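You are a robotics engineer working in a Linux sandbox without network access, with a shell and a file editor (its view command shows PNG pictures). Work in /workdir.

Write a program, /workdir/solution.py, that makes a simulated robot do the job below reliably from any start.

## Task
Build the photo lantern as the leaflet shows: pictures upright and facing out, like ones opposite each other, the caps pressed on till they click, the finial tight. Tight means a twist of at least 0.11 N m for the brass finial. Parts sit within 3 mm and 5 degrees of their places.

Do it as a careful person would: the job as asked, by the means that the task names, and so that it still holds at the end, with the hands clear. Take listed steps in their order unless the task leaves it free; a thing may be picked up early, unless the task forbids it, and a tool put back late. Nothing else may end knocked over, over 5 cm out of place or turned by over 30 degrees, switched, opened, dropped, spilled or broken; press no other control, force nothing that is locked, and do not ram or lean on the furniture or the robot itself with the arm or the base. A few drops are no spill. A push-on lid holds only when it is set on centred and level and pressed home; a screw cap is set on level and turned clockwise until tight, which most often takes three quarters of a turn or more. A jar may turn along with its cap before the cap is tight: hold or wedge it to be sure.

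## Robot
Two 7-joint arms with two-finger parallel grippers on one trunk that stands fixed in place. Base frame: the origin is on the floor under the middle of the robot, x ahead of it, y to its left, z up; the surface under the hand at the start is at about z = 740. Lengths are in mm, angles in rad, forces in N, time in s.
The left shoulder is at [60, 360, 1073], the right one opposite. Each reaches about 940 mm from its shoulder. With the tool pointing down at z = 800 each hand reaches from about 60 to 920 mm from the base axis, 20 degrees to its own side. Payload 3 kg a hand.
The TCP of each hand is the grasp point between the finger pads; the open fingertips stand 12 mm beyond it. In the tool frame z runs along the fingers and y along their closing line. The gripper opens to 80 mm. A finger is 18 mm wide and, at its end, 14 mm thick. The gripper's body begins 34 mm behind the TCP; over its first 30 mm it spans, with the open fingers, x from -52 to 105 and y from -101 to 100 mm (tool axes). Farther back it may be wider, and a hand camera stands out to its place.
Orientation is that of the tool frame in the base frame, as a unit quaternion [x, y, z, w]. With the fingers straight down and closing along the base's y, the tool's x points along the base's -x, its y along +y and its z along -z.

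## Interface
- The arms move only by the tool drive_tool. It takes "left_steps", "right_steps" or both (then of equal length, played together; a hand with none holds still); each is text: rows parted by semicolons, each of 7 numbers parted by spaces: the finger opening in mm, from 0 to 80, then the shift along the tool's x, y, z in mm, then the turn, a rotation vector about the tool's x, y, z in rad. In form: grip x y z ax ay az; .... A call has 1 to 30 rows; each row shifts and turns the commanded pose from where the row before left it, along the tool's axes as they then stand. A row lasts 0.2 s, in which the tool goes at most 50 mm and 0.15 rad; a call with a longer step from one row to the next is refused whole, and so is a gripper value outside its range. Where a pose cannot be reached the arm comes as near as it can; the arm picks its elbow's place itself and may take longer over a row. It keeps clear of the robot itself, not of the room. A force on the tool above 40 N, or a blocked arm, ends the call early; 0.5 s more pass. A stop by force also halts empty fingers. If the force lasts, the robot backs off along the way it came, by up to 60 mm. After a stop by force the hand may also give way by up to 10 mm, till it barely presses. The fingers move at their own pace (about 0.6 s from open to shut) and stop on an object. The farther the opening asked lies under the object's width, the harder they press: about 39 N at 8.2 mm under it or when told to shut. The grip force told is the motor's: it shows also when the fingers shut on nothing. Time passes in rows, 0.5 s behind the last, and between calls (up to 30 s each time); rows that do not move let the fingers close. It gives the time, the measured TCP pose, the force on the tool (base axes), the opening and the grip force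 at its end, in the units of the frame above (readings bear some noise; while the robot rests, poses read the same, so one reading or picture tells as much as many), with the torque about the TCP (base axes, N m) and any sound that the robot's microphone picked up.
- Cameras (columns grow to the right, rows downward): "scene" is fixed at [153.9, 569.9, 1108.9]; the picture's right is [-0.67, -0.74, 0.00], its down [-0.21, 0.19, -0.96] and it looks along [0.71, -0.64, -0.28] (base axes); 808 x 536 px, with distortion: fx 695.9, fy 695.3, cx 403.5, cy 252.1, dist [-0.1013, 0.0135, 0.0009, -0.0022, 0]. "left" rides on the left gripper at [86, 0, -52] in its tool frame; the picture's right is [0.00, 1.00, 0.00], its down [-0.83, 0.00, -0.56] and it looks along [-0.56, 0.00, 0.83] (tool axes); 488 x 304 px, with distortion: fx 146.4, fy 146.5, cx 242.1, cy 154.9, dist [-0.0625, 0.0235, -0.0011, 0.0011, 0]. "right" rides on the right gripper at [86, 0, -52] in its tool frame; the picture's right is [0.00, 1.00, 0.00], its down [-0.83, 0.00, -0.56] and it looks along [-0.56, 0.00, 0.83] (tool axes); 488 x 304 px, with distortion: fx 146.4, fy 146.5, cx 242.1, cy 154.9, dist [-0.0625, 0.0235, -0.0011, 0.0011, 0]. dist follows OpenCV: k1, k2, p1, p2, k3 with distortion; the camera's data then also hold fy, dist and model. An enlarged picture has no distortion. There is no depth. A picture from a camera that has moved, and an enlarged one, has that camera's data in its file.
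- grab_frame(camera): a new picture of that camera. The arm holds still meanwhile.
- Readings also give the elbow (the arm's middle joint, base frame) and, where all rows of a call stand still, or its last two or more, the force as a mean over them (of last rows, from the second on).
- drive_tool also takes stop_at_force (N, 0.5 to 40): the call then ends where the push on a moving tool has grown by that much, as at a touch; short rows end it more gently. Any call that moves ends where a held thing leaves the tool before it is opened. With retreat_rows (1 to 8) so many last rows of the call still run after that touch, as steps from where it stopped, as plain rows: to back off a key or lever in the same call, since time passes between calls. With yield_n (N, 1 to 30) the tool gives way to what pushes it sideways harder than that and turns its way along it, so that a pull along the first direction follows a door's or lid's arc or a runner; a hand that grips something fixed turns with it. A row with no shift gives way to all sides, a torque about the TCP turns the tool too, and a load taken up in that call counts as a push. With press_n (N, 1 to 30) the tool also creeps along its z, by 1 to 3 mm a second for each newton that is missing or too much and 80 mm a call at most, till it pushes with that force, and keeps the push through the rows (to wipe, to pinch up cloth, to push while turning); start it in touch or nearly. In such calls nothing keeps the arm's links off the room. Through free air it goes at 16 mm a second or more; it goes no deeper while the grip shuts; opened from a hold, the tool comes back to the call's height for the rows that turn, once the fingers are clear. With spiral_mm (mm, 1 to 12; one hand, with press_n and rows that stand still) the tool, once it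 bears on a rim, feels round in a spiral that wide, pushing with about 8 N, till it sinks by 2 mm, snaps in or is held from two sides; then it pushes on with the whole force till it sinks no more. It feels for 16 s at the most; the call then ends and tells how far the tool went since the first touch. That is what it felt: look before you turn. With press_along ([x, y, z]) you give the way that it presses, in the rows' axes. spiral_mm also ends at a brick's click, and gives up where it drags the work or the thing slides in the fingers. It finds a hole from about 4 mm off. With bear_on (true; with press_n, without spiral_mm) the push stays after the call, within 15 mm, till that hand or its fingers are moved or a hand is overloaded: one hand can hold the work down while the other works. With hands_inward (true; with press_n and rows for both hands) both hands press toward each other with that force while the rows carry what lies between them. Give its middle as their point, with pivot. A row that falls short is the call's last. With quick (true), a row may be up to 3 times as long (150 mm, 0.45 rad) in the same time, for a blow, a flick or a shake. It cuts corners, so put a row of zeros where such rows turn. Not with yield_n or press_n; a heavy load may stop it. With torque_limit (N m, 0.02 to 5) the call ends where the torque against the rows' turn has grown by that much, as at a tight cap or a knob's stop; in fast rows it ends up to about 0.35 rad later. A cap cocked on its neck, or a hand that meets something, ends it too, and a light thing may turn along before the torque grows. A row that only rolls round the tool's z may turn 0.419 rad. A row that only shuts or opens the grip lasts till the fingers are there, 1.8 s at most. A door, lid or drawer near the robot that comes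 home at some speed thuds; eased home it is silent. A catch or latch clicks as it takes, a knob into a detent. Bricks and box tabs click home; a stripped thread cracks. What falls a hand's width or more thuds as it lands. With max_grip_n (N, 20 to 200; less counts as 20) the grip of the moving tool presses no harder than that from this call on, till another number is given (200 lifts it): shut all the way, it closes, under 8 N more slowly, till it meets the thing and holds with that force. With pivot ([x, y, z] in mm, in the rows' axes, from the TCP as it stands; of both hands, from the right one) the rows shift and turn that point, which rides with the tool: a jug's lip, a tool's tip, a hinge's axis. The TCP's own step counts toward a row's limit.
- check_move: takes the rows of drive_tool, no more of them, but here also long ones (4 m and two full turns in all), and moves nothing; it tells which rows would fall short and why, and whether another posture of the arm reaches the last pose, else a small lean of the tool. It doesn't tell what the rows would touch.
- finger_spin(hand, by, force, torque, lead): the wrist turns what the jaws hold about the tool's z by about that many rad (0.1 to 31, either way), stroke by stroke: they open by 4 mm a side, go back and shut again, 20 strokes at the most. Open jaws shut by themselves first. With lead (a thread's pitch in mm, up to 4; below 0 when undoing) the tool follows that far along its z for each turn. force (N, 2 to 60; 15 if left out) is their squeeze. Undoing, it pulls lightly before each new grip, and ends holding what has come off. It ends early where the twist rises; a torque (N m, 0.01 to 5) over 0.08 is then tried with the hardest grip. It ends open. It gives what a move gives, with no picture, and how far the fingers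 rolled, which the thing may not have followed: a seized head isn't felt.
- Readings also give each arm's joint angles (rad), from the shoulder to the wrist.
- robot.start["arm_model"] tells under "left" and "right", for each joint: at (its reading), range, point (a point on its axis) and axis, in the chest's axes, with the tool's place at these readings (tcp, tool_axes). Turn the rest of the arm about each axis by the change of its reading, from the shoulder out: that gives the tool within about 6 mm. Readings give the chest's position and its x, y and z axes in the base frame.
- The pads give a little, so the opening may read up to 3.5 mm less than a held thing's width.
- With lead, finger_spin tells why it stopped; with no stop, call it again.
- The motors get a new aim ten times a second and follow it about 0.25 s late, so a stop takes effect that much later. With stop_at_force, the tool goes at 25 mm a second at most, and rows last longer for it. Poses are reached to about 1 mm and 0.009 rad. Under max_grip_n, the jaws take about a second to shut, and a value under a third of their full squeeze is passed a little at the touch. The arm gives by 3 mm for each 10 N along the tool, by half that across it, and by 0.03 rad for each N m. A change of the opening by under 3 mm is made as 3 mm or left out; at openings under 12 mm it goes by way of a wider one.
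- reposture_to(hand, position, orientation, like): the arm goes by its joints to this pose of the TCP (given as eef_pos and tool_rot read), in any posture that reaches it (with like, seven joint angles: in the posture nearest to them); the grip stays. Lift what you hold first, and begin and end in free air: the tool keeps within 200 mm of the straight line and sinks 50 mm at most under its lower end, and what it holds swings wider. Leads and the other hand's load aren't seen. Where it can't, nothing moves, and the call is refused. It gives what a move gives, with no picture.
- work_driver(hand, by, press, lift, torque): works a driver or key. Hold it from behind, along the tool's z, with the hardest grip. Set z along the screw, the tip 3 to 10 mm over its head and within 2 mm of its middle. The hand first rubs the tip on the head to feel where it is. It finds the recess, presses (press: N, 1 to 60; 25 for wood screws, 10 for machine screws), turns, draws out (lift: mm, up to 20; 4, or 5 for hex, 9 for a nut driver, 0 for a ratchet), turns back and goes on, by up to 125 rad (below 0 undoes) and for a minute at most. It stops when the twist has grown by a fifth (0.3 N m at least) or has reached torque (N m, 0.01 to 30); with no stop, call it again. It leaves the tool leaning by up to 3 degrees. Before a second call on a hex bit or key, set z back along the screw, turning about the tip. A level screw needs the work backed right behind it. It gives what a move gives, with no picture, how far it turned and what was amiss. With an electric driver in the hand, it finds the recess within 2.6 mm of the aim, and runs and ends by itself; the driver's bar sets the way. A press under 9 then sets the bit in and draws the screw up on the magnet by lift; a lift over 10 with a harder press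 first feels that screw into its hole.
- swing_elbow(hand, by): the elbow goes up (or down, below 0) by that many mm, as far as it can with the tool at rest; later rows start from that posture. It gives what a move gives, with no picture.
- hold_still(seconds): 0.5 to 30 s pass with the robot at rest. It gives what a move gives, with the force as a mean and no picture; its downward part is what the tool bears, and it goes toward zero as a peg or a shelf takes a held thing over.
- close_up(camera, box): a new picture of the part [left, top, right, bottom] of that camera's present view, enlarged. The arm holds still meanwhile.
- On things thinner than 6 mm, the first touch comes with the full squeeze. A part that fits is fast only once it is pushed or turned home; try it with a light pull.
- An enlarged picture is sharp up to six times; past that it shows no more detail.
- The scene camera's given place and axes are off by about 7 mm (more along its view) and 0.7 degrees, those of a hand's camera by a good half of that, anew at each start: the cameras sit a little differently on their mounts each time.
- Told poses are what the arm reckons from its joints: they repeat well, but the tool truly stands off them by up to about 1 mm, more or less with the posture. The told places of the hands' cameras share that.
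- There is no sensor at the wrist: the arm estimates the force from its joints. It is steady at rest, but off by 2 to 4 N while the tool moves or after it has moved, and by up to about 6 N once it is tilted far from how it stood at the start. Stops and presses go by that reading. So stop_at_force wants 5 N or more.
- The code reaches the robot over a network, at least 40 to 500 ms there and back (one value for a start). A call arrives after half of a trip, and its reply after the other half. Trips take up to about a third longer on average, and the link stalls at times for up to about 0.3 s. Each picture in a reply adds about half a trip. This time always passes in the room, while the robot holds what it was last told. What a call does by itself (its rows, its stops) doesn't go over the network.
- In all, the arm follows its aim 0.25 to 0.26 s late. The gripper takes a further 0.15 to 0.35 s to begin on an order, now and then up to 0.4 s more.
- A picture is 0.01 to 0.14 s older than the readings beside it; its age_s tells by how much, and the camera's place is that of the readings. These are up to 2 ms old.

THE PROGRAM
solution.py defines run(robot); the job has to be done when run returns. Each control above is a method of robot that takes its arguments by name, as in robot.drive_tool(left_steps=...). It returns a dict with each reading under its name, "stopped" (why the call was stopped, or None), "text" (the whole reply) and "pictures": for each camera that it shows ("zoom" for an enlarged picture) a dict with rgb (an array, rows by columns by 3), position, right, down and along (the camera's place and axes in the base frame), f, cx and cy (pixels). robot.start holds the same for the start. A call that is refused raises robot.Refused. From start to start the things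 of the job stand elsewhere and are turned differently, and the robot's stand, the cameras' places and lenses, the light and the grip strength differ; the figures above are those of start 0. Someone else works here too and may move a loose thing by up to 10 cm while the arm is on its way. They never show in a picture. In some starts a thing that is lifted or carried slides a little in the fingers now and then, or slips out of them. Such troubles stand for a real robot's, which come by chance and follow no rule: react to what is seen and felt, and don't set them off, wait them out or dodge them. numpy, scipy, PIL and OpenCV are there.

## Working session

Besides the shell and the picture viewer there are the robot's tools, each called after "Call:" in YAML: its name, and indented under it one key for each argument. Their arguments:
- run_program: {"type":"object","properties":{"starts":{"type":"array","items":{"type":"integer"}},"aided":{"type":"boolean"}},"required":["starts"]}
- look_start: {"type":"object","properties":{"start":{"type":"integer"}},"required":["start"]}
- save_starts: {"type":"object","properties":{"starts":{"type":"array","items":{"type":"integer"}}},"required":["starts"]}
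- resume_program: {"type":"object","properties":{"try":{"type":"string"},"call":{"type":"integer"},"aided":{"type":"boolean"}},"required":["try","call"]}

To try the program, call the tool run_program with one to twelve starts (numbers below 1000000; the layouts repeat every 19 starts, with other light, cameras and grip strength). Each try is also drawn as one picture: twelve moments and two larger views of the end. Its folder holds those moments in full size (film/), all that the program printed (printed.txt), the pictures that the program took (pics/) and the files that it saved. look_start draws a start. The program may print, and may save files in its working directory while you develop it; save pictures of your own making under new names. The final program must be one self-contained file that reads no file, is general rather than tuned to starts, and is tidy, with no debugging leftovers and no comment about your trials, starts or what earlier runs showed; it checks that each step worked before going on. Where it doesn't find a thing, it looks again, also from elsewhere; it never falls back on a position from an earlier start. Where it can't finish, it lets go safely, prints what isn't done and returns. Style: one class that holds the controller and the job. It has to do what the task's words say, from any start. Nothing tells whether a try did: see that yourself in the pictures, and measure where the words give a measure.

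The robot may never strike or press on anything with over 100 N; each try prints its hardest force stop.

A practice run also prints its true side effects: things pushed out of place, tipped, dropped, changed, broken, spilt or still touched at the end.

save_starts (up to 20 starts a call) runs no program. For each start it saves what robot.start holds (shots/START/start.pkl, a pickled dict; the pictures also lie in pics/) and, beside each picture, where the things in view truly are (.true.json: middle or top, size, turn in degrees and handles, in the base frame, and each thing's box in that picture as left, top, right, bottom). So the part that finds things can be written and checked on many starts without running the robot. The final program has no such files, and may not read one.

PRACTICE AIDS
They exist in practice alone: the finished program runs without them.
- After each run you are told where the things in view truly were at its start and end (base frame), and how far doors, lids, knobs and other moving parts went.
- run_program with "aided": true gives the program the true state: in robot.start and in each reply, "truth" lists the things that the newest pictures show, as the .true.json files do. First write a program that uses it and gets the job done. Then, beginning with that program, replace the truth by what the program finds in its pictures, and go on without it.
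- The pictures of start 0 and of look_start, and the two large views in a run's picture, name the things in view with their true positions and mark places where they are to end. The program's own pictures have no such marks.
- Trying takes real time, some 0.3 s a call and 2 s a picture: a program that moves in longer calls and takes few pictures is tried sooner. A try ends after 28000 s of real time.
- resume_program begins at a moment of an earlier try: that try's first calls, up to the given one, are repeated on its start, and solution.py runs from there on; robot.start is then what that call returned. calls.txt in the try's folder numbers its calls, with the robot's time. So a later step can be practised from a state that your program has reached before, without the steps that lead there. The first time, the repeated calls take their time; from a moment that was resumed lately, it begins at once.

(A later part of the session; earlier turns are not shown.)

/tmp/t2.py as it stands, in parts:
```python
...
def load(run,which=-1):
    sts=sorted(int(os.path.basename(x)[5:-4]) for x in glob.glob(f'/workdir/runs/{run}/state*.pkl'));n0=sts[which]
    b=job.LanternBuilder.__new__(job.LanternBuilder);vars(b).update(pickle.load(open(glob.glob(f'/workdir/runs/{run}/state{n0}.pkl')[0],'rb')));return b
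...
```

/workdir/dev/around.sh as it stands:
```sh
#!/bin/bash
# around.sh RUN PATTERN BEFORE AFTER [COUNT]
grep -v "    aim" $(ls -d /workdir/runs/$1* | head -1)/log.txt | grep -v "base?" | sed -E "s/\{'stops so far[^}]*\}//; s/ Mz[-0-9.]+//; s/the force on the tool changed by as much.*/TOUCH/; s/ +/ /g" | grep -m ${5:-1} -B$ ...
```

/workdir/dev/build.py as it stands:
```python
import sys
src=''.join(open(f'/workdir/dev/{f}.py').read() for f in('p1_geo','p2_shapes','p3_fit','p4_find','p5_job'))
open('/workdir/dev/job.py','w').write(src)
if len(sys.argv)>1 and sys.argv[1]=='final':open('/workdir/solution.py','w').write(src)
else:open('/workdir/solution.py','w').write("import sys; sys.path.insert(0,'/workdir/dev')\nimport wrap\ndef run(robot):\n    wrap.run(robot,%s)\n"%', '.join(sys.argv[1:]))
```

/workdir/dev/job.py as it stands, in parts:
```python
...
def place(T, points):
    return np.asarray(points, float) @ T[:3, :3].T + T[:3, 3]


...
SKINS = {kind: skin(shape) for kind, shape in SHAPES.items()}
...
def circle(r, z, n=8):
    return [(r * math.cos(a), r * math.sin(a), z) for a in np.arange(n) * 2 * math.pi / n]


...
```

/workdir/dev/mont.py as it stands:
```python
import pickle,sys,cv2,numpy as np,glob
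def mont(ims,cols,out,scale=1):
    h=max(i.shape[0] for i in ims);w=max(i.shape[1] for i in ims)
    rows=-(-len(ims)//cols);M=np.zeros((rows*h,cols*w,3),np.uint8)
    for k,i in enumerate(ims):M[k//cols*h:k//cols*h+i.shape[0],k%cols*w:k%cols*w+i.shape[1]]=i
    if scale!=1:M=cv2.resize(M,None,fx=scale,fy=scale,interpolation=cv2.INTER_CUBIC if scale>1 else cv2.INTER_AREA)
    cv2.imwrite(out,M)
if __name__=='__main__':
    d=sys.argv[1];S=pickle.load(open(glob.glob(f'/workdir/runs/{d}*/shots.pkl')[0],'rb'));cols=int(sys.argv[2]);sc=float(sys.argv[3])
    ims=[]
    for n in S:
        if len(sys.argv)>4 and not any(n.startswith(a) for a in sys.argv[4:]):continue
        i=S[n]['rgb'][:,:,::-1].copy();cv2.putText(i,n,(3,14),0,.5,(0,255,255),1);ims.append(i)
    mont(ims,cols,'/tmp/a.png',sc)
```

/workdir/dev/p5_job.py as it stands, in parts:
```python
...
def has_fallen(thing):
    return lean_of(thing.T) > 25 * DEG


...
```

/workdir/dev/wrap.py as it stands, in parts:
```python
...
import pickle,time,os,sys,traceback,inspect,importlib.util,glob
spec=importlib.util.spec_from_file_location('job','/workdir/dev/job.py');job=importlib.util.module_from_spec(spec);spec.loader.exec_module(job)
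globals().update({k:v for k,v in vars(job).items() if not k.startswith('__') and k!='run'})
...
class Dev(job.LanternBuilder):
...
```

```bash
cd /workdir/dev; cat > /tmp/t5.py <<'E'
import sys;sys.path.insert(0,'/workdir/dev')
from wrap import *
from mont import mont
ims=[]
for f in sys.argv[1:]:
    b=Dev.__new__(Dev);vars(b).update(pickle.load(open(f'/workdir/runs/{f}.pkl','rb')))
    im=np.full((520,940,3),255,np.uint8)
    for t in b.things:
        P=place(t.T,SKINS[t.kind])
        for x,y,z in P[np.argsort(P[:,2])]:
            c=(0,0,255) if has_fallen(t) and t.kind!='leaflet' else (int(min(255,(z-740)*2)),100,0)
            if z<900:cv2.circle(im,(int(470-y),int(1050-x)),1,c,-1)
    cv2.putText(im,f,(5,20),0,.7,(0,0,0),2);ims.append(im)
mont(ims,2,'/tmp/a.png',.7)
E
python3 /tmp/t5.py 028_start104/state167 028_start15/state236 028_start5/state266 028_start15/state355
```

```text
(no output)
```

View /tmp/a.png

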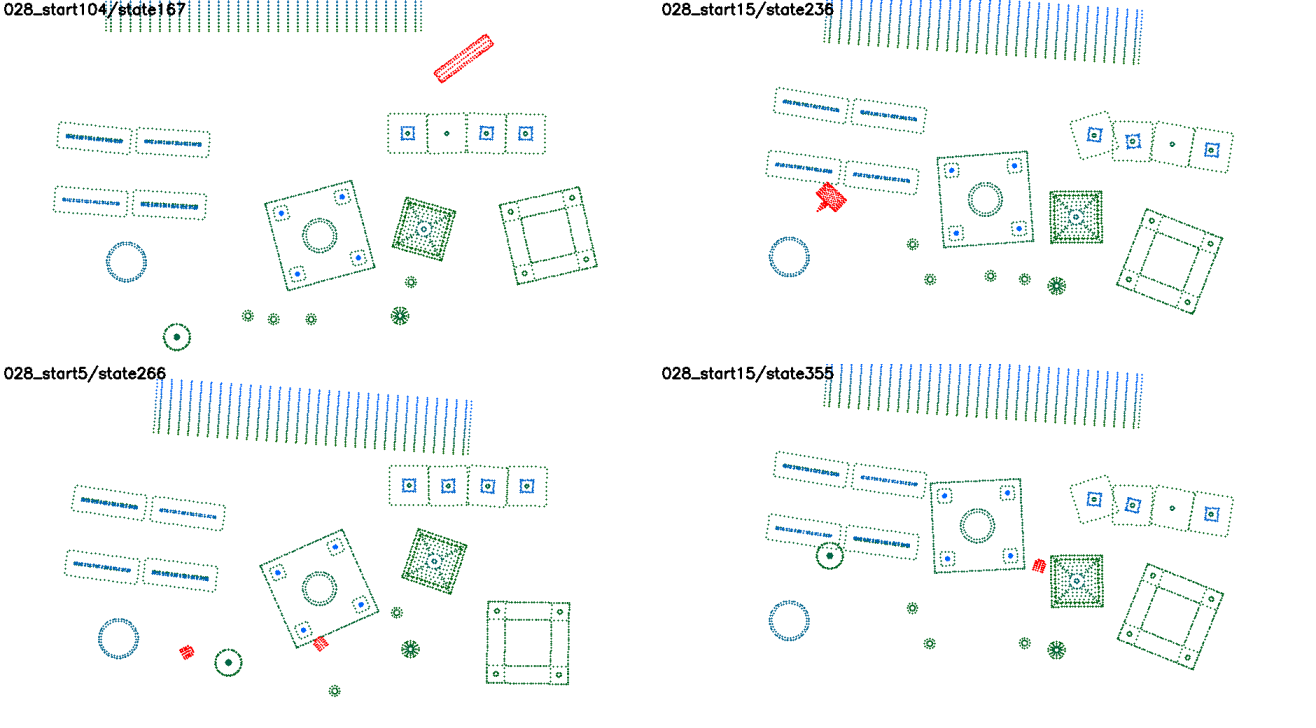

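```bash
cd /workdir/dev; python3 build.py; cat ../solution.py
```

```text
import sys; sys.path.insert(0,'/workdir/dev')
import wrap
def run(robot):
    wrap.run(robot,)
```

Call:
run_program:
  starts: [1,101,112,102,117,15,104,116,106,119]

```text
start 1: the program ran to its end; ended at 1162 s after 858 calls; force stops 0; side effects: none; picture: runs/029_start1/film.png
truly, at the start (base frame, mm): lantern base middle [719.0, 31.0, 804.0], turned -91.0 degrees; battery tea light middle [605.0, 171.0, 760.0], turned -166.0 degrees; diffuser tube middle [651.0, 264.0, 775.0], turned -147.0 degrees; top frame middle [745.0, -329.0, 752.0], turned -99.0 degrees; lantern roof middle [724.0, -103.0, 766.0], turned -96.0 degrees; corner post middle [857.0, -4.0, 798.0], turned -80.0 degrees; dog picture pane middle [751.0, 344.0, 791.0], turned -88.0 degrees; corner post middle [866.0, -60.0, 798.0], turned -80.0 degrees; hills picture pane middle [755.0, 232.0, 791.0], turned -88.0 degrees; corner post middle [875.0, -115.0, 798.0], turned -80.0 degrees; dog picture pane middle [845.0, 236.0, 791.0], turned -88.0 degrees; corner post middle [884.0, -170.0, 798.0], turned -80.0 degrees; hills picture pane middle [841.0, 347.0, 791.0], turned -88.0 degrees; push cap middle [597.0, 77.0, 747.0], turned -161.0 degrees; push cap middle [597.0, 117.0, 747.0], turned 177.0 degrees; push cap middle [596.0, -10.0, 747.0], turned -177.0 degrees
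truly, at the end (base frame, mm): lantern base middle [719.0, 32.0, 804.0], turned -91.0 degrees; battery tea light middle [719.0, 32.0, 784.0], turned 163.0 degrees; diffuser tube middle [719.0, 31.0, 799.0], turned -178.0 degrees; top frame middle [719.0, 32.0, 855.0], turned -92.0 degrees; lantern roof middle [719.0, 32.0, 878.0], turned -93.0 degrees; corner post middle [764.0, 76.0, 805.0], turned -92.0 degrees; dog picture pane middle [764.0, 31.0, 807.0], turned 89.0 degrees; corner post middle [674.0, 78.0, 805.0], turned -90.0 degrees; hills picture pane middle [720.0, 77.0, 807.0], turned 179.0 degrees; corner post middle [762.0, -14.0, 805.0], turned -1.0 degrees; dog picture pane middle [673.0, 32.0, 807.0], turned -91.0 degrees; corner post middle [672.0, -12.0, 805.0], turned -1.0 degrees; hills picture pane middle [718.0, -13.0, 807.0], turned -1.0 degrees; push cap middle [764.0, 76.0, 867.0], turned -116.0 degrees; push cap middle [674.0, 77.0, 867.0], turned -110.0 degrees; push cap middle [763.0, -14.0, 867.0], turned -162.0 degrees
Setback: the dog has slipped out.
Setback: the dog has slipped out.
Setback: the roof has slipped out.
The lantern is built.

start 101: the program ran to its end; ended at 1361 s after 818 calls; force stops 0; side effects: none; picture: runs/029_start101/film.png
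truly, at the start (base frame, mm): lantern base middle [707.0, 35.0, 804.0], turned -97.0 degrees; battery tea light middle [680.0, 176.0, 760.0], turned -168.0 degrees; diffuser tube middle [671.0, 267.0, 775.0], turned -169.0 degrees; top frame middle [680.0, -286.0, 752.0], turned -99.0 degrees; lantern roof middle [721.0, -162.0, 766.0], turned -84.0 degrees; corner post middle [827.0, -78.0, 798.0], turned -84.0 degrees; dog picture pane middle [742.0, 308.0, 791.0], turned -89.0 degrees; corner post middle [833.0, -134.0, 798.0], turned -84.0 degrees; hills picture pane middle [745.0, 196.0, 791.0], turned -89.0 degrees; corner post middle [839.0, -190.0, 798.0], turned -84.0 degrees; dog picture pane middle [835.0, 198.0, 791.0], turned -89.0 degrees; corner post middle [845.0, -245.0, 798.0], turned -84.0 degrees; hills picture pane middle [832.0, 310.0, 791.0], turned -89.0 degrees; push cap middle [591.0, 82.0, 747.0], turned 161.0 degrees; push cap middle [596.0, 47.0, 747.0], turned 152.0 degrees; push cap middle [579.0, 4.0, 747.0], turned 161.0 degrees
truly, at the end (base frame, mm): lantern base middle [707.0, 35.0, 804.0], turned -97.0 degrees; battery tea light middle [708.0, 34.0, 784.0], turned 50.0 degrees; diffuser tube middle [708.0, 35.0, 799.0], turned 124.0 degrees; top frame middle [707.0, 35.0, 855.0], turned -98.0 degrees; lantern roof middle [707.0, 34.0, 878.0], turned -97.0 degrees; corner post middle [758.0, 73.0, 805.0], turned -97.0 degrees; dog picture pane middle [752.0, 29.0, 807.0], turned 82.0 degrees; corner post middle [668.0, 85.0, 805.0], turned -7.0 degrees; hills picture pane middle [701.0, -11.0, 807.0], turned -7.0 degrees; corner post middle [657.0, -4.0, 805.0], turned -8.0 degrees; dog picture pane middle [663.0, 41.0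, 807.0], turned -97.0 degrees; corner post middle [746.0, -16.0, 805.0], turned -5.0 degrees; hills picture pane middle [713.0, 79.0, 807.0], turned 173.0 degrees; push cap middle [668.0, 85.0, 867.0], turned 106.0 degrees; push cap middle [758.0, 74.0, 867.0], turned 82.0 degrees; push cap middle [657.0, -4.0, 867.0], turned -161.0 degrees
Setback: the roof is not where it was.
The lantern is built.

start 112: the program ran to its end; ended at 1238 s after 898 calls; force stops 0; side effects: none; picture: runs/029_start112/film.png
truly, at the start (base frame, mm): lantern base middle [709.0, 45.0, 804.0], turned -96.0 degrees; battery tea light middle [644.0, 169.0, 760.0], turned 169.0 degrees; diffuser tube middle [666.0, 268.0, 775.0], turned -170.0 degrees; top frame middle [701.0, -263.0, 752.0], turned -86.0 degrees; lantern roof middle [732.0, -120.0, 766.0], turned -91.0 degrees; corner post middle [839.0, -171.0, 798.0], turned -88.0 degrees; dog picture pane middle [782.0, 308.0, 791.0], turned -80.0 degrees; corner post middle [840.0, -227.0, 798.0], turned -88.0 degrees; hills picture pane middle [802.0, 198.0, 791.0], turned -80.0 degrees; corner post middle [842.0, -283.0, 798.0], turned -88.0 degrees; dog picture pane middle [891.0, 214.0, 791.0], turned -80.0 degrees; corner post middle [844.0, -339.0, 798.0], turned -88.0 degrees; hills picture pane middle [871.0, 324.0, 791.0], turned -80.0 degrees; push cap middle [723.0, 148.0, 747.0], turned -162.0 degrees; push cap middle [576.0, 73.0, 747.0], turned -174.0 degrees; push cap middle [610.0, 72.0, 747.0], turned 163.0 degrees
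truly, at the end (base frame, mm): lantern base middle [695.0, 31.0, 804.0], turned -91.0 degrees; battery tea light middle [695.0, 31.0, 784.0], turned 149.0 degrees; diffuser tube middle [695.0, 31.0, 799.0], turned 174.0 degrees; top frame middle [695.0, 31.0, 855.0], turned -91.0 degrees; lantern roof middle [695.0, 31.0, 878.0], turned -90.0 degrees; corner post middle [651.0, 77.0, 805.0], turned 0.0 degrees; dog picture pane middle [740.0, 31.0, 807.0], turned 89.0 degrees; corner post middle [740.0, 76.0, 805.0], turned 177.0 degrees; hills picture pane middle [696.0, 77.0, 807.0], turned 179.0 degrees; corner post middle [649.0, -14.0, 805.0], turned 0.0 degrees; dog picture pane middle [650.0, 32.0, 807.0], turned -91.0 degrees; corner post middle [739.0, -15.0, 805.0], turned -90.0 degrees; hills picture pane middle [695.0, -15.0, 807.0], turned -1.0 degrees; push cap middle [740.0, -14.0, 867.0], turned -66.0 degrees; push cap middle [651.0, 77.0, 867.0], turned 142.0 degrees; push cap middle [741.0, 76.0, 867.0], turned 149.0 degrees
Setback: the light has slipped out.
The lantern is built.

start 102: the program ran to its end; ended at 550 s after 562 calls; force stops 0; side effects: none; picture: runs/029_start102/film.png
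truly, at the start (base frame, mm): lantern base middle [757.0, 31.0, 804.0], turned -109.0 degrees; battery tea light middle [637.0, 172.0, 760.0], turned 172.0 degrees; diffuser tube middle [626.0, 250.0, 775.0], turned -159.0 degrees; top frame middle [676.0, -264.0, 752.0], turned -92.0 degrees; lantern roof middle [734.0, -139.0, 766.0], turned -59.0 degrees; corner post middle [843.0, -149.0, 798.0], turned -93.0 degrees; dog picture pane middle [749.0, 326.0, 791.0], turned -80.0 degrees; corner post middle [840.0, -205.0, 798.0], turned -93.0 degrees; hills picture pane middle [770.0, 216.0, 791.0], turned -80.0 degrees; corner post middle [838.0, -261.0, 798.0], turned -93.0 degrees; dog picture pane middle [858.0, 232.0, 791.0], turned -80.0 degrees; corner post middle [835.0, -317.0, 798.0], turned -93.0 degrees; hills picture pane middle [838.0, 343.0, 791.0], turned -80.0 degrees; push cap middle [643.0, 106.0, 747.0], turned -171.0 degrees; push cap middle [602.0, 57.0, 747.0], turned 172.0 degrees; push cap middle [624.0, -15.0, 747.0], turned -172.0 degrees
truly, at the end (base frame, mm): lantern base middle [740.0, 60.0, 804.0], turned -90.0 degrees; battery tea light middle [740.0, 61.0, 784.0], turned -142.0 degrees; diffuser tube middle [740.0, 61.0, 799.0], turned -173.0 degrees; top frame middle [676.0, -264.0, 752.0], turned -92.0 degrees; lantern roof middle [734.0, -139.0, 766.0], turned -59.0 degrees; corner post middle [784.0, 106.0, 805.0], turned -90.0 degrees; dog picture pane middle [749.0, 326.0, 791.0], turned -80.0 degrees; corner post middle [785.0, 15.0, 805.0], turned -88.0 degrees; hills picture pane middle [770.0, 216.0, 791.0], turned -80.0 degrees; corner post middle [694.0, 105.0, 805.0], turned -89.0 degrees; dog picture pane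 middle [858.0, 232.0, 791.0], turned -80.0 degrees; corner post middle [695.0, 15.0, 805.0], turned 1.0 degrees; hills picture pane middle [838.0, 343.0, 791.0], turned -80.0 degrees; push cap middle [643.0, 106.0, 747.0], turned -171.0 degrees; push cap middle [602.0, 57.0, 747.0], turned 172.0 degrees; push cap middle [624.0, -15.0, 747.0], turned -172.0 degrees
Setback: the base is not to be seen.
Setback: the base is not to be seen.
Setback: the base is not to be seen.
Setback: the base is not to be seen.
Setback: the base is not to be seen.
Not built in: 2 dog, 2 hills, 1 frame, 4 cap, 1 roof, 1 finial.

start 117: the program ran to its end; ended at 1438 s after 909 calls; force stops 0; side effects: none; picture: runs/029_start117/film.png
truly, at the start (base frame, mm): lantern base middle [714.0, 22.0, 804.0], turned -103.0 degrees; battery tea light middle [672.0, 150.0, 760.0], turned 176.0 degrees; diffuser tube middle [671.0, 234.0, 775.0], turned -173.0 degrees; top frame middle [689.0, -274.0, 752.0], turned -116.0 degrees; lantern roof middle [737.0, -119.0, 766.0], turned -86.0 degrees; corner post middle [906.0, -63.0, 798.0], turned -108.0 degrees; dog picture pane middle [766.0, 284.0, 791.0], turned -69.0 degrees; corner post middle [888.0, -117.0, 798.0], turned -108.0 degrees; hills picture pane middle [806.0, 179.0, 791.0], turned -69.0 degrees; corner post middle [871.0, -170.0, 798.0], turned -108.0 degrees; dog picture pane middle [890.0, 212.0, 791.0], turned -69.0 degrees; corner post middle [853.0, -223.0, 798.0], turned -108.0 degrees; hills picture pane middle [850.0, 316.0, 791.0], turned -69.0 degrees; push cap middle [601.0, 99.0, 747.0], turned 173.0 degrees; push cap middle [574.0, 38.0, 747.0], turned -175.0 degrees; push cap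 middle [599.0, -5.0, 747.0], turned 173.0 degrees
truly, at the end (base frame, mm): lantern base middle [714.0, 22.0, 804.0], turned -103.0 degrees; battery tea light middle [714.0, 22.0, 784.0], turned 118.0 degrees; diffuser tube middle [714.0, 22.0, 799.0], turned 129.0 degrees; top frame middle [714.0, 22.0, 855.0], turned -103.0 degrees; lantern roof middle [714.0, 22.0, 878.0], turned -102.0 degrees; corner post middle [768.0, 56.0, 805.0], turned -106.0 degrees; dog picture pane middle [757.0, 11.0, 807.0], turned 77.0 degrees; corner post middle [660.0, -12.0, 805.0], turned -13.0 degrees; hills picture pane middle [705.0, -22.0, 807.0], turned -13.0 degrees; corner post middle [680.0, 76.0, 805.0], turned -12.0 degrees; dog picture pane middle [670.0, 33.0, 807.0], turned -104.0 degrees; corner post middle [748.0, -32.0, 805.0], turned -102.0 degrees; hills picture pane middle [725.0, 66.0, 807.0], turned 167.0 degrees; push cap middle [768.0, 56.0, 867.0], turned 130.0 degrees; push cap middle [680.0, 76.0, 867.0], turned 175.0 degrees; push cap middle [660.0, -12.0, 867.0], turned -89.0 degrees
The lantern is built.

start 15: the program ran to its end; ended at 919 s after 864 calls; force stops 0; side effects: none; picture: runs/029_start15/film.png
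truly, at the start (base frame, mm): lantern base middle [766.0, 2.0, 804.0], turned -86.0 degrees; battery tea light middle [707.0, 171.0, 760.0], turned -144.0 degrees; diffuser tube middle [682.0, 283.0, 775.0], turned 175.0 degrees; top frame middle [676.0, -261.0, 752.0], turned -112.0 degrees; lantern roof middle [740.0, -128.0, 766.0], turned -90.0 degrees; corner post middle [859.0, -155.0, 798.0], turned -99.0 degrees; dog picture pane middle [810.0, 263.0, 791.0], turned -97.0 degrees; corner post middle [851.0, -210.0, 798.0], turned -99.0 degrees; hills picture pane middle [797.0, 151.0, 791.0], turned -97.0 degrees; corner post middle [842.0, -266.0, 798.0], turned -99.0 degrees; dog picture pane middle [886.0, 141.0, 791.0], turned -97.0 degrees; corner post middle [834.0, -321.0, 798.0], turned -99.0 degrees; hills picture pane middle [900.0, 252.0, 791.0], turned -97.0 degrees; push cap middle [701.0, 107.0, 747.0], turned 145.0 degrees; push cap middle [651.0, 82.0, 747.0], turned 164.0 degrees; push cap middle [656.0, -5.0, 747.0], turned 153.0 degrees
truly, at the end (base frame, mm): lantern base middle [766.0, 2.0, 804.0], turned -86.0 degrees; battery tea light middle [767.0, 2.0, 784.0], turned -95.0 degrees; diffuser tube middle [767.0, 2.0, 799.0], turned -135.0 degrees; top frame middle [676.0, -261.0, 752.0], turned -112.0 degrees; lantern roof middle [740.0, -128.0, 766.0], turned -90.0 degrees; corner post middle [808.0, 50.0, 805.0], turned -85.0 degrees; dog picture pane middle [812.0, 5.0, 807.0], turned 94.0 degrees; corner post middle [815.0, -40.0, 805.0], turned -86.0 degrees; hills picture pane middle [725.0, 217.0, 755.0], turned -97.0 degrees; corner post middle [719.0, 44.0, 805.0], turned 4.0 degrees; dog picture pane middle [722.0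, -1.0, 807.0], turned -86.0 degrees; corner post middle [725.0, -46.0, 805.0], turned -87.0 degrees; hills picture pane middle [763.0, 46.0, 807.0], turned -176.0 degrees; push cap middle [701.0, 107.0, 747.0], turned 145.0 degrees; push cap middle [651.0, 82.0, 747.0], turned 164.0 degrees; push cap middle [656.0, -5.0, 747.0], turned 153.0 degrees
Setback: the hills has slipped out.
Setback: no standing hills is to be seen.
Setback: no standing hills is to be seen.
Setback: no standing hills is to be seen.
Setback: no standing hills is to be seen.
Setback: no standing hills is to be seen.
Not built in: 1 hills, 1 frame, 4 cap, 1 roof, 1 finial.

start 104: the program ran to its end; ended at 1173 s after 784 calls; force stops 0; side effects: none; picture: runs/029_start104/film.png
truly, at the start (base frame, mm): lantern base middle [714.0, 14.0, 804.0], turned -75.0 degrees; battery tea light middle [700.0, 131.0, 760.0], turned 168.0 degrees; diffuser tube middle [676.0, 290.0, 775.0], turned 159.0 degrees; top frame middle [714.0, -313.0, 752.0], turned -77.0 degrees; lantern roof middle [723.0, -135.0, 766.0], turned -106.0 degrees; corner post middle [860.0, -112.0, 798.0], turned -90.0 degrees; dog picture pane middle [764.0, 341.0, 791.0], turned -93.0 degrees; corner post middle [860.0, -168.0, 798.0], turned -90.0 degrees; hills picture pane middle [757.0, 229.0, 791.0], turned -93.0 degrees; corner post middle [860.0, -224.0, 798.0], turned -90.0 degrees; dog picture pane middle [847.0, 224.0, 791.0], turned -93.0 degrees; corner post middle [860.0, -280.0, 798.0], turned -90.0 degrees; hills picture pane middle [853.0, 336.0, 791.0], turned -93.0 degrees; push cap middle [599.0, 117.0, 747.0], turned 158.0 degrees; push cap middle [594.0, 26.0, 747.0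], turned -172.0 degrees; push cap middle [594.0, 80.0, 747.0], turned -168.0 degrees
truly, at the end (base frame, mm): lantern base middle [714.0, 14.0, 804.0], turned -75.0 degrees; battery tea light middle [713.0, 14.0, 784.0], turned -177.0 degrees; diffuser tube middle [715.0, 13.0, 799.0], turned 114.0 degrees; top frame middle [714.0, 14.0, 855.0], turned -76.0 degrees; lantern roof middle [715.0, 14.0, 878.0], turned -75.0 degrees; corner post middle [683.0, -42.0, 805.0], turned -74.0 degrees; dog picture pane middle [758.0, 26.0, 807.0], turned 105.0 degrees; corner post middle [660.0, 45.0, 805.0], turned -75.0 degrees; hills picture pane middle [727.0, -30.0, 807.0], turned 15.0 degrees; corner post middle [770.0, -18.0, 805.0], turned -74.0 degrees; dog picture pane middle [671.0, 3.0, 807.0], turned -75.0 degrees; corner post middle [746.0, 69.0, 805.0], turned -75.0 degrees; hills picture pane middle [703.0, 57.0, 807.0], turned -165.0 degrees; push cap middle [746.0, 69.0, 867.0], turned 158.0 degrees; push cap middle [683.0, -41.0, 867.0], turned -83.0 degrees; push cap middle [659.0, 45.0, 867.0], turned 148.0 degrees
The lantern is built.

start 116: the program ran to its end; ended at 1035 s after 865 calls; force stops 0; side effects: none; picture: runs/029_start116/film.png
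truly, at the start (base frame, mm): lantern base middle [714.0, 31.0, 804.0], turned -75.0 degrees; battery tea light middle [615.0, 150.0, 760.0], turned 175.0 degrees; diffuser tube middle [674.0, 252.0, 775.0], turned -149.0 degrees; top frame middle [698.0, -275.0, 752.0], turned -100.0 degrees; lantern roof middle [733.0, -156.0, 766.0], turned -90.0 degrees; corner post middle [834.0, -147.0, 798.0], turned -94.0 degrees; dog picture pane middle [764.0, 304.0, 791.0], turned -84.0 degrees; corner post middle [830.0, -203.0, 798.0], turned -94.0 degrees; hills picture pane middle [775.0, 193.0, 791.0], turned -84.0 degrees; corner post middle [826.0, -259.0, 798.0], turned -94.0 degrees; dog picture pane middle [864.0, 201.0, 791.0], turned -84.0 degrees; corner post middle [822.0, -315.0, 798.0], turned -94.0 degrees; hills picture pane middle [854.0, 313.0, 791.0], turned -84.0 degrees; push cap middle [678.0, 174.0, 747.0], turned -173.0 degrees; push cap middle [676.0, 141.0, 747.0], turned -164.0 degrees; push cap middle [672.0, -73.0, 747.0], turned -175.0 degrees
truly, at the end (base frame, mm): lantern base middle [714.0, 31.0, 804.0], turned -75.0 degrees; battery tea light middle [715.0, 32.0, 784.0], turned 160.0 degrees; diffuser tube middle [715.0, 31.0, 799.0], turned 165.0 degrees; top frame middle [698.0, -275.0, 752.0], turned -100.0 degrees; lantern roof middle [733.0, -156.0, 766.0], turned -90.0 degrees; corner post middle [660.0, 63.0, 805.0], turned 14.0 degrees; dog picture pane middle [758.0, 42.0, 807.0], turned 105.0 degrees; corner post middle [769.0, -1.0, 805.0], turned -166.0 degrees; hills picture pane middle [703.0, 74.0, 807.0], turned -165.0 degrees; corner post middle [682.0, -23.0, 805.0], turned -75.0 degrees; dog picture pane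 middle [671.0, 20.0, 807.0], turned -75.0 degrees; corner post middle [747.0, 86.0, 805.0], turned 14.0 degrees; hills picture pane middle [718.0, 318.0, 755.0], turned -131.0 degrees; push cap middle [678.0, 174.0, 747.0], turned -173.0 degrees; push cap middle [676.0, 141.0, 747.0], turned -164.0 degrees; push cap middle [672.0, -73.0, 747.0], turned -175.0 degrees
Setback: the hills has slipped out.
Setback: no standing hills is to be seen.
Setback: no standing hills is to be seen.
Setback: no standing hills is to be seen.
Setback: no standing hills is to be seen.
Setback: no standing hills is to be seen.
Not built in: 1 hills, 1 frame, 4 cap, 1 roof, 1 finial.

start 106: the program ran to its end; ended at 1009 s after 791 calls; force stops 0; side effects: none; picture: runs/029_start106/film.png
truly, at the start (base frame, mm): lantern base middle [720.0, 22.0, 804.0], turned -108.0 degrees; battery tea light middle [676.0, 151.0, 760.0], turned -154.0 degrees; diffuser tube middle [615.0, 251.0, 775.0], turned -164.0 degrees; top frame middle [690.0, -321.0, 752.0], turned -62.0 degrees; lantern roof middle [723.0, -132.0, 766.0], turned -85.0 degrees; corner post middle [863.0, -152.0, 798.0], turned -101.0 degrees; dog picture pane middle [764.0, 296.0, 791.0], turned -92.0 degrees; corner post middle [853.0, -207.0, 798.0], turned -101.0 degrees; hills picture pane middle [760.0, 184.0, 791.0], turned -92.0 degrees; corner post middle [842.0, -262.0, 798.0], turned -101.0 degrees; dog picture pane middle [850.0, 181.0, 791.0], turned -92.0 degrees; corner post middle [832.0, -317.0, 798.0], turned -101.0 degrees; hills picture pane middle [854.0, 293.0, 791.0], turned -92.0 degrees; push cap middle [615.0, 79.0, 747.0], turned -174.0 degrees; push cap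 middle [586.0, 30.0, 747.0], turned 167.0 degrees; push cap middle [599.0, -7.0, 747.0], turned -175.0 degrees
truly, at the end (base frame, mm): lantern base middle [720.0, 22.0, 804.0], turned -108.0 degrees; battery tea light middle [721.0, 22.0, 784.0], turned 127.0 degrees; diffuser tube middle [720.0, 21.0, 799.0], turned 163.0 degrees; top frame middle [720.0, 22.0, 855.0], turned -19.0 degrees; lantern roof middle [720.0, 22.0, 878.0], turned -108.0 degrees; corner post middle [777.0, 51.0, 805.0], turned -108.0 degrees; dog picture pane middle [763.0, 8.0, 807.0], turned 72.0 degrees; corner post middle [692.0, 78.0, 805.0], turned -18.0 degrees; hills picture pane middle [706.0, -22.0, 807.0], turned -18.0 degrees; corner post middle [664.0, -7.0, 805.0], turned -19.0 degrees; dog picture pane middle [678.0, 36.0, 807.0], turned -108.0 degrees; corner post middle [749.0, -35.0, 805.0], turned -108.0 degrees; hills picture pane middle [735.0, 65.0, 807.0], turned 162.0 degrees; push cap middle [691.0, 78.0, 867.0], turned 154.0 degrees; push cap middle [663.0, -7.0, 867.0], turned -134.0 degrees; push cap middle [777.0, 51.0, 867.0], turned -172.0 degrees
The lantern is built.

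start 119: the program ran to its end; ended at 793 s after 592 calls; force stops 0; side effects: none; picture: runs/029_start119/film.png
truly, at the start (base frame, mm): lantern base middle [730.0, 14.0, 804.0], turned -66.0 degrees; battery tea light middle [624.0, 144.0, 760.0], turned -164.0 degrees; diffuser tube middle [658.0, 301.0, 775.0], turned -177.0 degrees; top frame middle [630.0, -258.0, 752.0], turned -86.0 degrees; lantern roof middle [768.0, -150.0, 766.0], turned -109.0 degrees; corner post middle [877.0, -114.0, 798.0], turned -91.0 degrees; dog picture pane middle [761.0, 325.0, 791.0], turned -97.0 degrees; corner post middle [876.0, -170.0, 798.0], turned -91.0 degrees; hills picture pane middle [748.0, 213.0, 791.0], turned -97.0 degrees; corner post middle [876.0, -226.0, 798.0], turned -91.0 degrees; dog picture pane middle [837.0, 203.0, 791.0], turned -97.0 degrees; corner post middle [875.0, -282.0, 798.0], turned -91.0 degrees; hills picture pane middle [851.0, 314.0, 791.0], turned -97.0 degrees; push cap middle [573.0, 28.0, 747.0], turned -179.0 degrees; push cap middle [582.0, 66.0, 747.0], turned -155.0 degrees; push cap middle [583.0, -8.0, 747.0], turned 160.0 degrees
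truly, at the end (base frame, mm): lantern base middle [730.0, 14.0, 804.0], turned -66.0 degrees; battery tea light middle [730.0, 14.0, 784.0], turned -154.0 degrees; diffuser tube middle [730.0, 14.0, 799.0], turned 162.0 degrees; top frame middle [630.0, -258.0, 752.0], turned -86.0 degrees; lantern roof middle [768.0, -150.0, 766.0], turned -109.0 degrees; corner post middle [752.0, 74.0, 805.0], turned -65.0 degrees; dog picture pane middle [771.0, 33.0, 807.0], turned 114.0 degrees; corner post middle [707.0, -45.0, 805.0], turned -66.0 degrees; hills picture pane middle [776.0, 237.0, 759.0], turned -87.0 degrees; corner post middle [670.0, 37.0, 805.0], turned -66.0 degrees; dog picture pane middle [689.0, -4.0, 807.0], turned -66.0 degrees; corner post middle [789.0, -9.0, 805.0], turned -65.0 degrees; hills picture pane middle [845.0, 315.0, 791.0], turned -97.0 degrees; push cap middle [573.0, 28.0, 747.0], turned -179.0 degrees; push cap middle [582.0, 66.0, 747.0], turned -155.0 degrees; push cap middle [583.0, -8.0, 747.0], turned 160.0 degrees
Setback: the post has slipped out.
Setback: the dog has slipped out.
Setback: the hills has slipped out.
Setback: the hills is not where it was.
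Setback: the hills is not where it was.
Setback: the hills is not where it was.
Setback: the hills is not where it was.
Setback: the hills is not where it was.
Not built in: 2 hills, 1 frame, 4 cap, 1 roof, 1 finial.
```

```bash
cd /workdir/dev; for r in 15 116 119 1 112; do echo "##### $r"; W=220 ./around.sh 029_start$r "REPORT.*slipped" 7 0 3 | grep -v "    aim"; done
```

```text
##### 15
 fit81 locate<follow 0.97 l0.94/89 l0.99/69 l1.00/72 thing=[-0.24 -0.03 0.14 -0. 2.17 -1.1 ]
#444 t537.6 l reach_for<grasp<take n2 {'stop_at_force': 9} p[757.0,168.5,835.0] F[0.2,0.8,0.4] w12.4/0.0 q1.47,-1.48 
#445 t538.9 l set_grip<grasp<take n2 p[757.0,168.6,835.1] F[0.2,0.7,0.4] w1.4/23.9 q1.47,-1.48 
#446 t541.0 l take n7 p[756.7,168.6,854.9] F[1.6,0.9,0.0] w1.4/24.0 q1.48,-1.47 
#447 t542.6 l travel<line_up n29 p[756.9,156.9,973.5] F[0.1,-0.6,0.1] w0.0/16.7 q1.43,-1.35 stopped in row 5 (left hand): the held thing left the tool; the commanded pose is now the 
 TEXT stopped in row 5 (left hand): the held thing left the tool; the commanded pose is now the measured one
 off<drive 182.07 122.84 1666.7
REPORT Setback: the hills has slipped out. | call 447
##### 116
 fit76 locate<follow 0.93 l0.91/86 l1.00/63 l0.91/65 thing=[ 2.28 0.01 0.1 -0. -27.54 -0.66]
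#437 t563.4 l reach_for<grasp<take n2 {'stop_at_force': 9} p[849.1,331.3,834.8] F[-0.8,0.6,2.1] w12.3/0.0 q0.97,-1.56 
#438 t565.0 l set_grip<grasp<take n2 p[849.4,331.4,835.1] F[0.0,0.5,1.8] w1.4/27.6 q0.97,-1.56 
#439 t567.2 l take n7 p[849.4,331.6,855.7] F[-1.0,0.3,0.6] w1.4/27.6 q0.98,-1.55 
#440 t570.3 l travel<line_up n29 p[808.2,228.6,973.6] F[-0.2,-0.1,0.5] w0.0/19.6 q1.41,-0.93 stopped in row 11 (left hand): the held thing left the tool; the commanded pose is now the {'heard': 'thud'}
 TEXT heard: thud | stopped in row 11 (left hand): the held thing left the tool; the commanded pose is now the measured one
 off<drive 244.70 122.83 1221.1
REPORT Setback: the hills has slipped out. | call 440
##### 119
#280 t348.8 r reach_for<grasp<take n4 p[877.1,-225.5,866.0] F[1.5,-0.3,-2.4] w31.7/0.1 q1.03,0.21 
 fit51 locate<follow 0.97 r0.96/75 r0.97/76 thing=[ 0.11 0.04 -0.17 -0. 0. 8.18]
#282 t351.2 r reach_for<grasp<take n3 {'stop_at_force': 9} p[877.1,-225.4,839.4] F[1.8,-1.1,-1.3] w31.7/0.0 q1.01,0.21 
#283 t353.1 r set_grip<grasp<take n2 p[877.0,-225.3,839.7] F[1.7,-0.9,-1.1] w17.8/22.5 q1.01,0.21 
#284 t355.1 r take n6 p[876.9,-225.7,859.9] F[2.7,-0.8,-0.8] w0.0/18.1 q1.03,0.20 stopped in row 6 (right hand): the held thing left the tool; the commanded pose is now the 
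 TEXT stopped in row 6 (right hand): the held thing left the tool; the commanded pose is now the measured one
 off<drive 334.38 11.85 444.7
REPORT Setback: the post has slipped out. | call 284
--
 fit61 locate<follow 0.88 l0.84/89 l0.90/96 l0.91/78 thing=[ 1.87 0.05 0.11 0. -21.77 -0.57]
#354 t465.8 l reach_for<grasp<take n2 {'stop_at_force': 9} p[757.9,306.5,834.2] F[-1.2,-0.6,-0.7] w12.5/0.0 q1.57,1.67 
#355 t467.2 l set_grip<grasp<take n2 p[758.1,306.4,834.3] F[-0.1,-0.3,-0.4] w1.4/23.1 q1.57,1.67 
#356 t469.2 l take n6 p[757.8,306.4,854.3] F[0.1,0.4,-1.1] w1.4/23.4 q1.58,1.66 
#357 t470.6 l travel<line_up n30 p[757.9,302.7,972.0] F[-0.7,0.7,-0.8] w0.0/17.9 q1.54,1.60 stopped in row 4 (left hand): the held thing left the tool; the commanded pose is now the 
 TEXT stopped in row 4 (left hand): the held thing left the tool; the commanded pose is now the measured one
 off<drive 288.22 122.21 2562.4
REPORT Setback: the dog has slipped out. | call 357
--
 fit81 locate<follow 0.94 l0.96/90 l0.87/68 l1.00/74 thing=[ 2.71 -0.2 -0.02 -0. -30.54 -1.15]
#493 t640.3 l reach_for<grasp<take n2 {'stop_at_force': 9} p[744.4,230.6,834.5] F[-0.4,-0.2,0.6] w12.4/0.1 q1.59,-1.64 
#494 t641.9 l set_grip<grasp<take n2 p[744.6,230.7,834.6] F[0.3,-0.7,-0.2] w1.4/23.0 q1.60,-1.64 
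#495 t644.0 l take n6 p[744.5,230.4,854.7] F[-0.6,-0.7,0.3] w1.4/23.2 q1.60,-1.64 
#496 t646.0 l travel<line_up n20 p[741.7,181.2,972.1] F[-1.6,0.9,0.6] w0.0/16.7 q1.60,-1.15 stopped in row 6 (left hand): the held thing left the tool; the commanded pose is now the {'heard': 'thud'}
 TEXT heard: thud | stopped in row 6 (left hand): the held thing left the tool; the commanded pose is now the measured one
 off<drive 190.99 121.88 1708.1
REPORT Setback: the hills has slipped out. | call 496
##### 1
#369 t399.6 l reach_for<grasp<take n4 p[840.8,253.7,856.2] F[0.7,0.8,2.6] w12.4/0.0 q1.02,-1.54 
 fit68 locate<follow 0.89 l0.98/86 l0.77/66 l0.89/71 thing=[ 2.6 -0. 0.11 0. -31.65 -0.12]
#371 t401.5 l reach_for<grasp<take n2 {'stop_at_force': 9} p[840.6,253.7,835.5] F[-1.2,1.4,1.3] w12.4/0.1 q1.01,-1.55 
#372 t402.9 l set_grip<grasp<take n2 p[840.7,253.9,835.1] F[-0.4,1.7,1.4] w1.5/25.4 q1.02,-1.55 
#373 t404.6 l take n7 p[840.7,254.3,855.2] F[-0.8,1.0,0.5] w0.0/17.8 q1.02,-1.54 stopped in row 7 (left hand): the held thing left the tool; the commanded pose is now the 
 TEXT stopped in row 7 (left hand): the held thing left the tool; the commanded pose is now the measured one
 off<drive 265.07 4.73 64.3
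REPORT Setback: the dog has slipped out. | call 373
--
#412 t449.5 l line_up n1 p[673.8,51.0,943.4] F[0.0,1.1,0.8] w1.5/25.3 q1.69,-1.35 
 fit74 measure<line_up 0.90 l0.81/80 l0.88/58 l0.79/99 s0.97/198 s0.95/77 r0.87/91 r0.87/70 l1.00/13 l1.00/32 l1.00/29 s0.86/58 s1.00/34 r0.83/53 r0.93/14 base=[ 0.23 0.18 0.24 -0.01 0.11 0.92] part=[-0.12 0. 0.03 -0.76 
 off<line_up 0.22 93.80 1.0
#420 t452.8 l lower n1 {'stop_at_force': 7} p[673.9,50.9,939.6] F[-0.7,0.5,1.1] w1.5/25.5 q1.69,-1.35 
#421 t454.7 l lower n6 {'stop_at_force': 7} p[674.1,51.0,931.5] F[-0.4,0.2,-0.2] w1.5/25.2 q1.69,-1.36 
#422 t458.7 l lower n16 {'stop_at_force': 7} p[674.3,50.7,863.7] F[-0.7,1.3,1.1] w0.0/18.8 q1.70,-1.40 stopped in row 16 (left hand): TOUCH
 off<drive 0.71 14.59 1.7
REPORT Setback: the dog has slipped out. | call 422
--
 fit127 locate<follow 0.90 r0.81/110 r0.98/124 thing=[-0.01 -0.17 0.29 0. 0. -0.05]
#748 t857.2 r reach_for<grasp<take n3 {'stop_at_force': 9} p[723.7,-102.9,783.3] F[-0.6,-1.2,2.8] w35.9/0.1 q1.48,-0.74 
#749 t858.6 r set_grip<grasp<take n2 p[723.7,-102.9,783.5] F[-0.7,-1.3,2.7] w21.0/25.1 q1.48,-0.74 
#750 t860.5 r take n6 p[723.4,-102.5,803.9] F[0.4,-0.7,-1.6] w21.0/25.3 q1.49,-0.74 
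#751 t861.9 r travel<line_up n9 p[722.8,-91.7,936.5] F[-0.8,-0.4,0.7] w0.0/19.3 q1.47,-0.74 stopped in row 4 (right hand): the held thing left the tool; the commanded pose is now the 
 TEXT stopped in row 4 (right hand): the held thing left the tool; the commanded pose is now the measured one
 off<drive 123.15 41.14 85.7
REPORT Setback: the roof has slipped out. | call 751
##### 112
 fit15 locate<follow 0.90 l0.75/51 l1.00/77 thing=[-0.27 0.37 0.06 0. -0. 0. ]
#89 t97.8 l reach_for<grasp<take n4 {'stop_at_force': 9} p[644.0,167.8,762.4] F[-1.2,0.5,-1.2] w52.0/0.1 q1.88,-0.61 
#90 t99.4 l set_grip<grasp<take n2 p[643.8,167.9,761.9] F[-1.0,1.1,-0.6] w36.1/36.2 q1.88,-0.61 
#91 t101.3 l take n6 p[644.0,168.2,782.0] F[-0.6,-0.5,-1.2] w36.1/36.2 q1.89,-0.61 
#92 t103.1 l travel<line_up n10 p[683.8,91.5,907.7] F[-1.0,1.8,-0.1] w0.0/28.2 q1.62,-0.90 stopped in row 7 (left hand): the held thing left the tool; the commanded pose is now the {'heard': 'thud'}
 TEXT heard: thud | stopped in row 7 (left hand): the held thing left the tool; the commanded pose is now the measured one
 off<drive 53.14 121.71 6.8
REPORT Setback: the light has slipped out. | call 92
```

View /workdir/runs/029_start15/film.png

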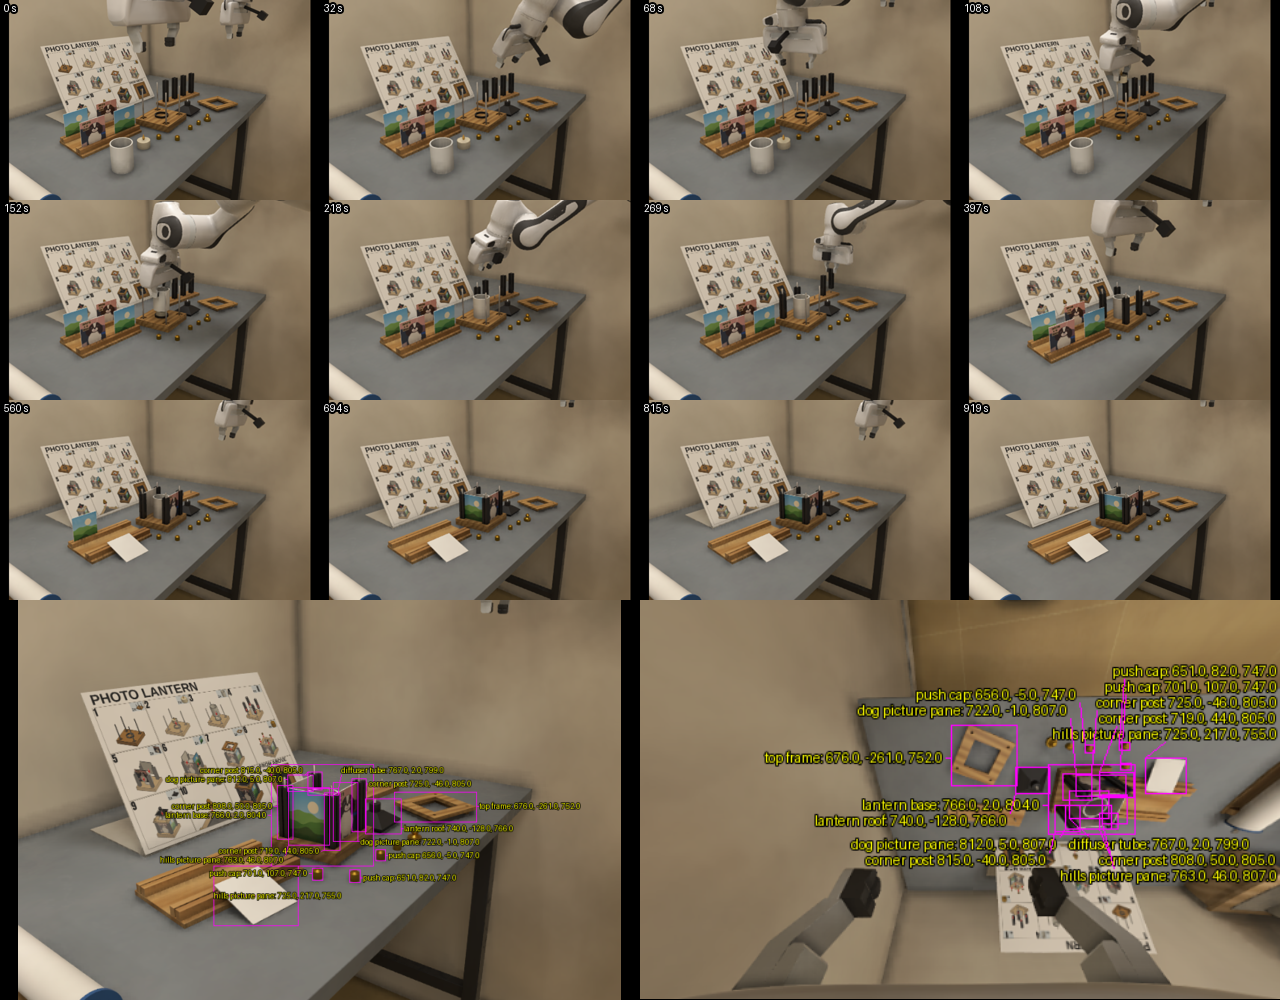

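```bash
cd /workdir; python3 - <<'E'
import glob,re,json
import numpy as np
for f in sorted(glob.glob('runs/02[3-9]_*/log.txt')):
    kind=None;out=[]
    for l in open(f):
        if l.startswith('==== '):kind=l.split()[1]
        m=re.search(r'fit(\d+) (measure<\w+) ([\d.]+).*part=\[([^\]]*)\]',l)
        if m:
            v=np.array(m.group(4).split(),float)
            if (abs(v[:3]).max()>2.5 or abs(v[3:5]).max()>40) and float(m.group(3))>.6:out.append(f'{kind} {m.group(2)[8:]} {m.group(3)} {v.round(0)[[0,2,4]]}')
        if 'REPORT' in l and 'slipped' in l:out.append('SLIP '+kind)
    if out:print(f[5:-8],'; '.join(out)[:400])
j=json.load(open(sorted(glob.glob('shots/*/pics/*scene*.true.json')+glob.glob('shots/*/*scene*.true.json'))[0]))
for t in (j if isinstance(j,list) else j.get('things',j)):
    if 'pane' in str(t) or 'finial' in str(t):print(t)
E
```

```text
023_start0 post lower 0.81 [ -2.  -6. -39.]
023_start1 dog lower 0.64 [ 11. -12.  37.]; hills line_up 0.87 [  1.   1. -44.]
023_start15 light line_up 0.87 [  1.   4. -13.]; post lower 0.78 [ 1. -5. 17.]; post line_up 0.86 [1. 7. 6.]; post line_up 0.83 [1. 7. 2.]; hills confirm 0.87 [ 1.  1. -1.]
023_start5 post lower 0.74 [ 4. -7.  2.]; post lower 0.89 [-1. -4. -2.]
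025_start101 SLIP light; light confirm 0.82 [-0. -9. 11.]; SLIP tube; SLIP post; dog line_up 0.94 [-1.  3. 75.]; SLIP frame
025_start103 cap line_up 0.83 [  1.   0. -86.]
025_start104 post line_up 0.67 [ 1. -4. 14.]
025_start110 hills lower 0.87 [ -8.  -7. -48.]; hills line_up 0.94 [ 9.  7. 48.]; hills line_up 0.96 [-0.  0. 41.]; hills lower 0.92 [ -8.  -6. -49.]; hills line_up 0.94 [ 9.  6. 51.]; hills lower 0.88 [ -8.  -5. -22.]; hills line_up 0.96 [ 8.  5. 22.]; hills lower 0.89 [ -8.  -5. -20.]; hills line_up 0.94 [ 8.  5. 21.]; hills lower 0.77 [ -8.  -5. -21.]; hills lower 0.88 [ -8.  -7. -49.]; hills line_up 0.95 [
025_start111 light lower 0.63 [  3.  -1. -47.]
025_start112 SLIP post; post line_up 0.87 [-3.  0. -6.]
026_start1 SLIP roof; roof confirm 0.64 [  1. -11.  -2.]
026_start104 dog line_up 0.92 [-3.  0. -1.]
026_start109 dog line_up 0.97 [-1.  2. 55.]; frame line_up 0.72 [0. 5. 0.]
026_start111 light lower 0.66 [  3.  -1. -37.]; SLIP post; post line_up 0.77 [-3.  2. 21.]; post line_up 0.93 [-1.  6. -1.]; post line_up 0.90 [ -6.  -4. 110.]; SLIP roof
026_start117 post line_up 0.85 [-5.  1. 12.]
029_start1 SLIP dog; SLIP dog; SLIP roof
029_start112 SLIP light; cap line_up 0.64 [ 3. -1.  1.]
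029_start116 SLIP hills; hills line_up 0.92 [  2.   1. -42.]
029_start117 post line_up 0.92 [2. 4. 1.]; dog lower 0.93 [ 3.  5. -9.]; dog line_up 0.93 [-3. -1. -4.]; dog line_up 0.95 [-3. -1. -3.]; hills line_up 0.87 [-1.  2. 72.]
029_start119 SLIP post; SLIP dog; SLIP hills
029_start15 SLIP hills
{'name': 'dog picture pane', 'centre': [747.0, 311.0, 791.0], 'size': [79.0, 2.0, 86.0], 'yaw': -89.0, 'tilt': 2, 'foot_top_z': [748.0, 834.0], 'box': [160, 343, 241, 435]}
{'name': 'hills picture pane', 'centre': [749.0, 199.0, 791.0], 'size': [79.0, 2.0, 86.0], 'yaw': -89.0, 'tilt': 2, 'foot_top_z': [748.0, 834.0], 'box': [263, 315, 328, 398]}
{'name': 'dog picture pane', 'centre': [839.0, 200.0, 791.0], 'size': [79.0, 2.0, 86.0], 'yaw': -89.0, 'tilt': 2, 'foot_top_z': [748.0, 834.0], 'box': [221, 296, 283, 367]}
{'name': 'hills picture pane', 'centre': [837.0, 312.0, 791.0], 'size': [79.0, 2.0, 86.0], 'yaw': -89.0, 'tilt': 2, 'foot_top_z': [748.0, 834.0], 'box': [124, 320, 199, 402]}
```

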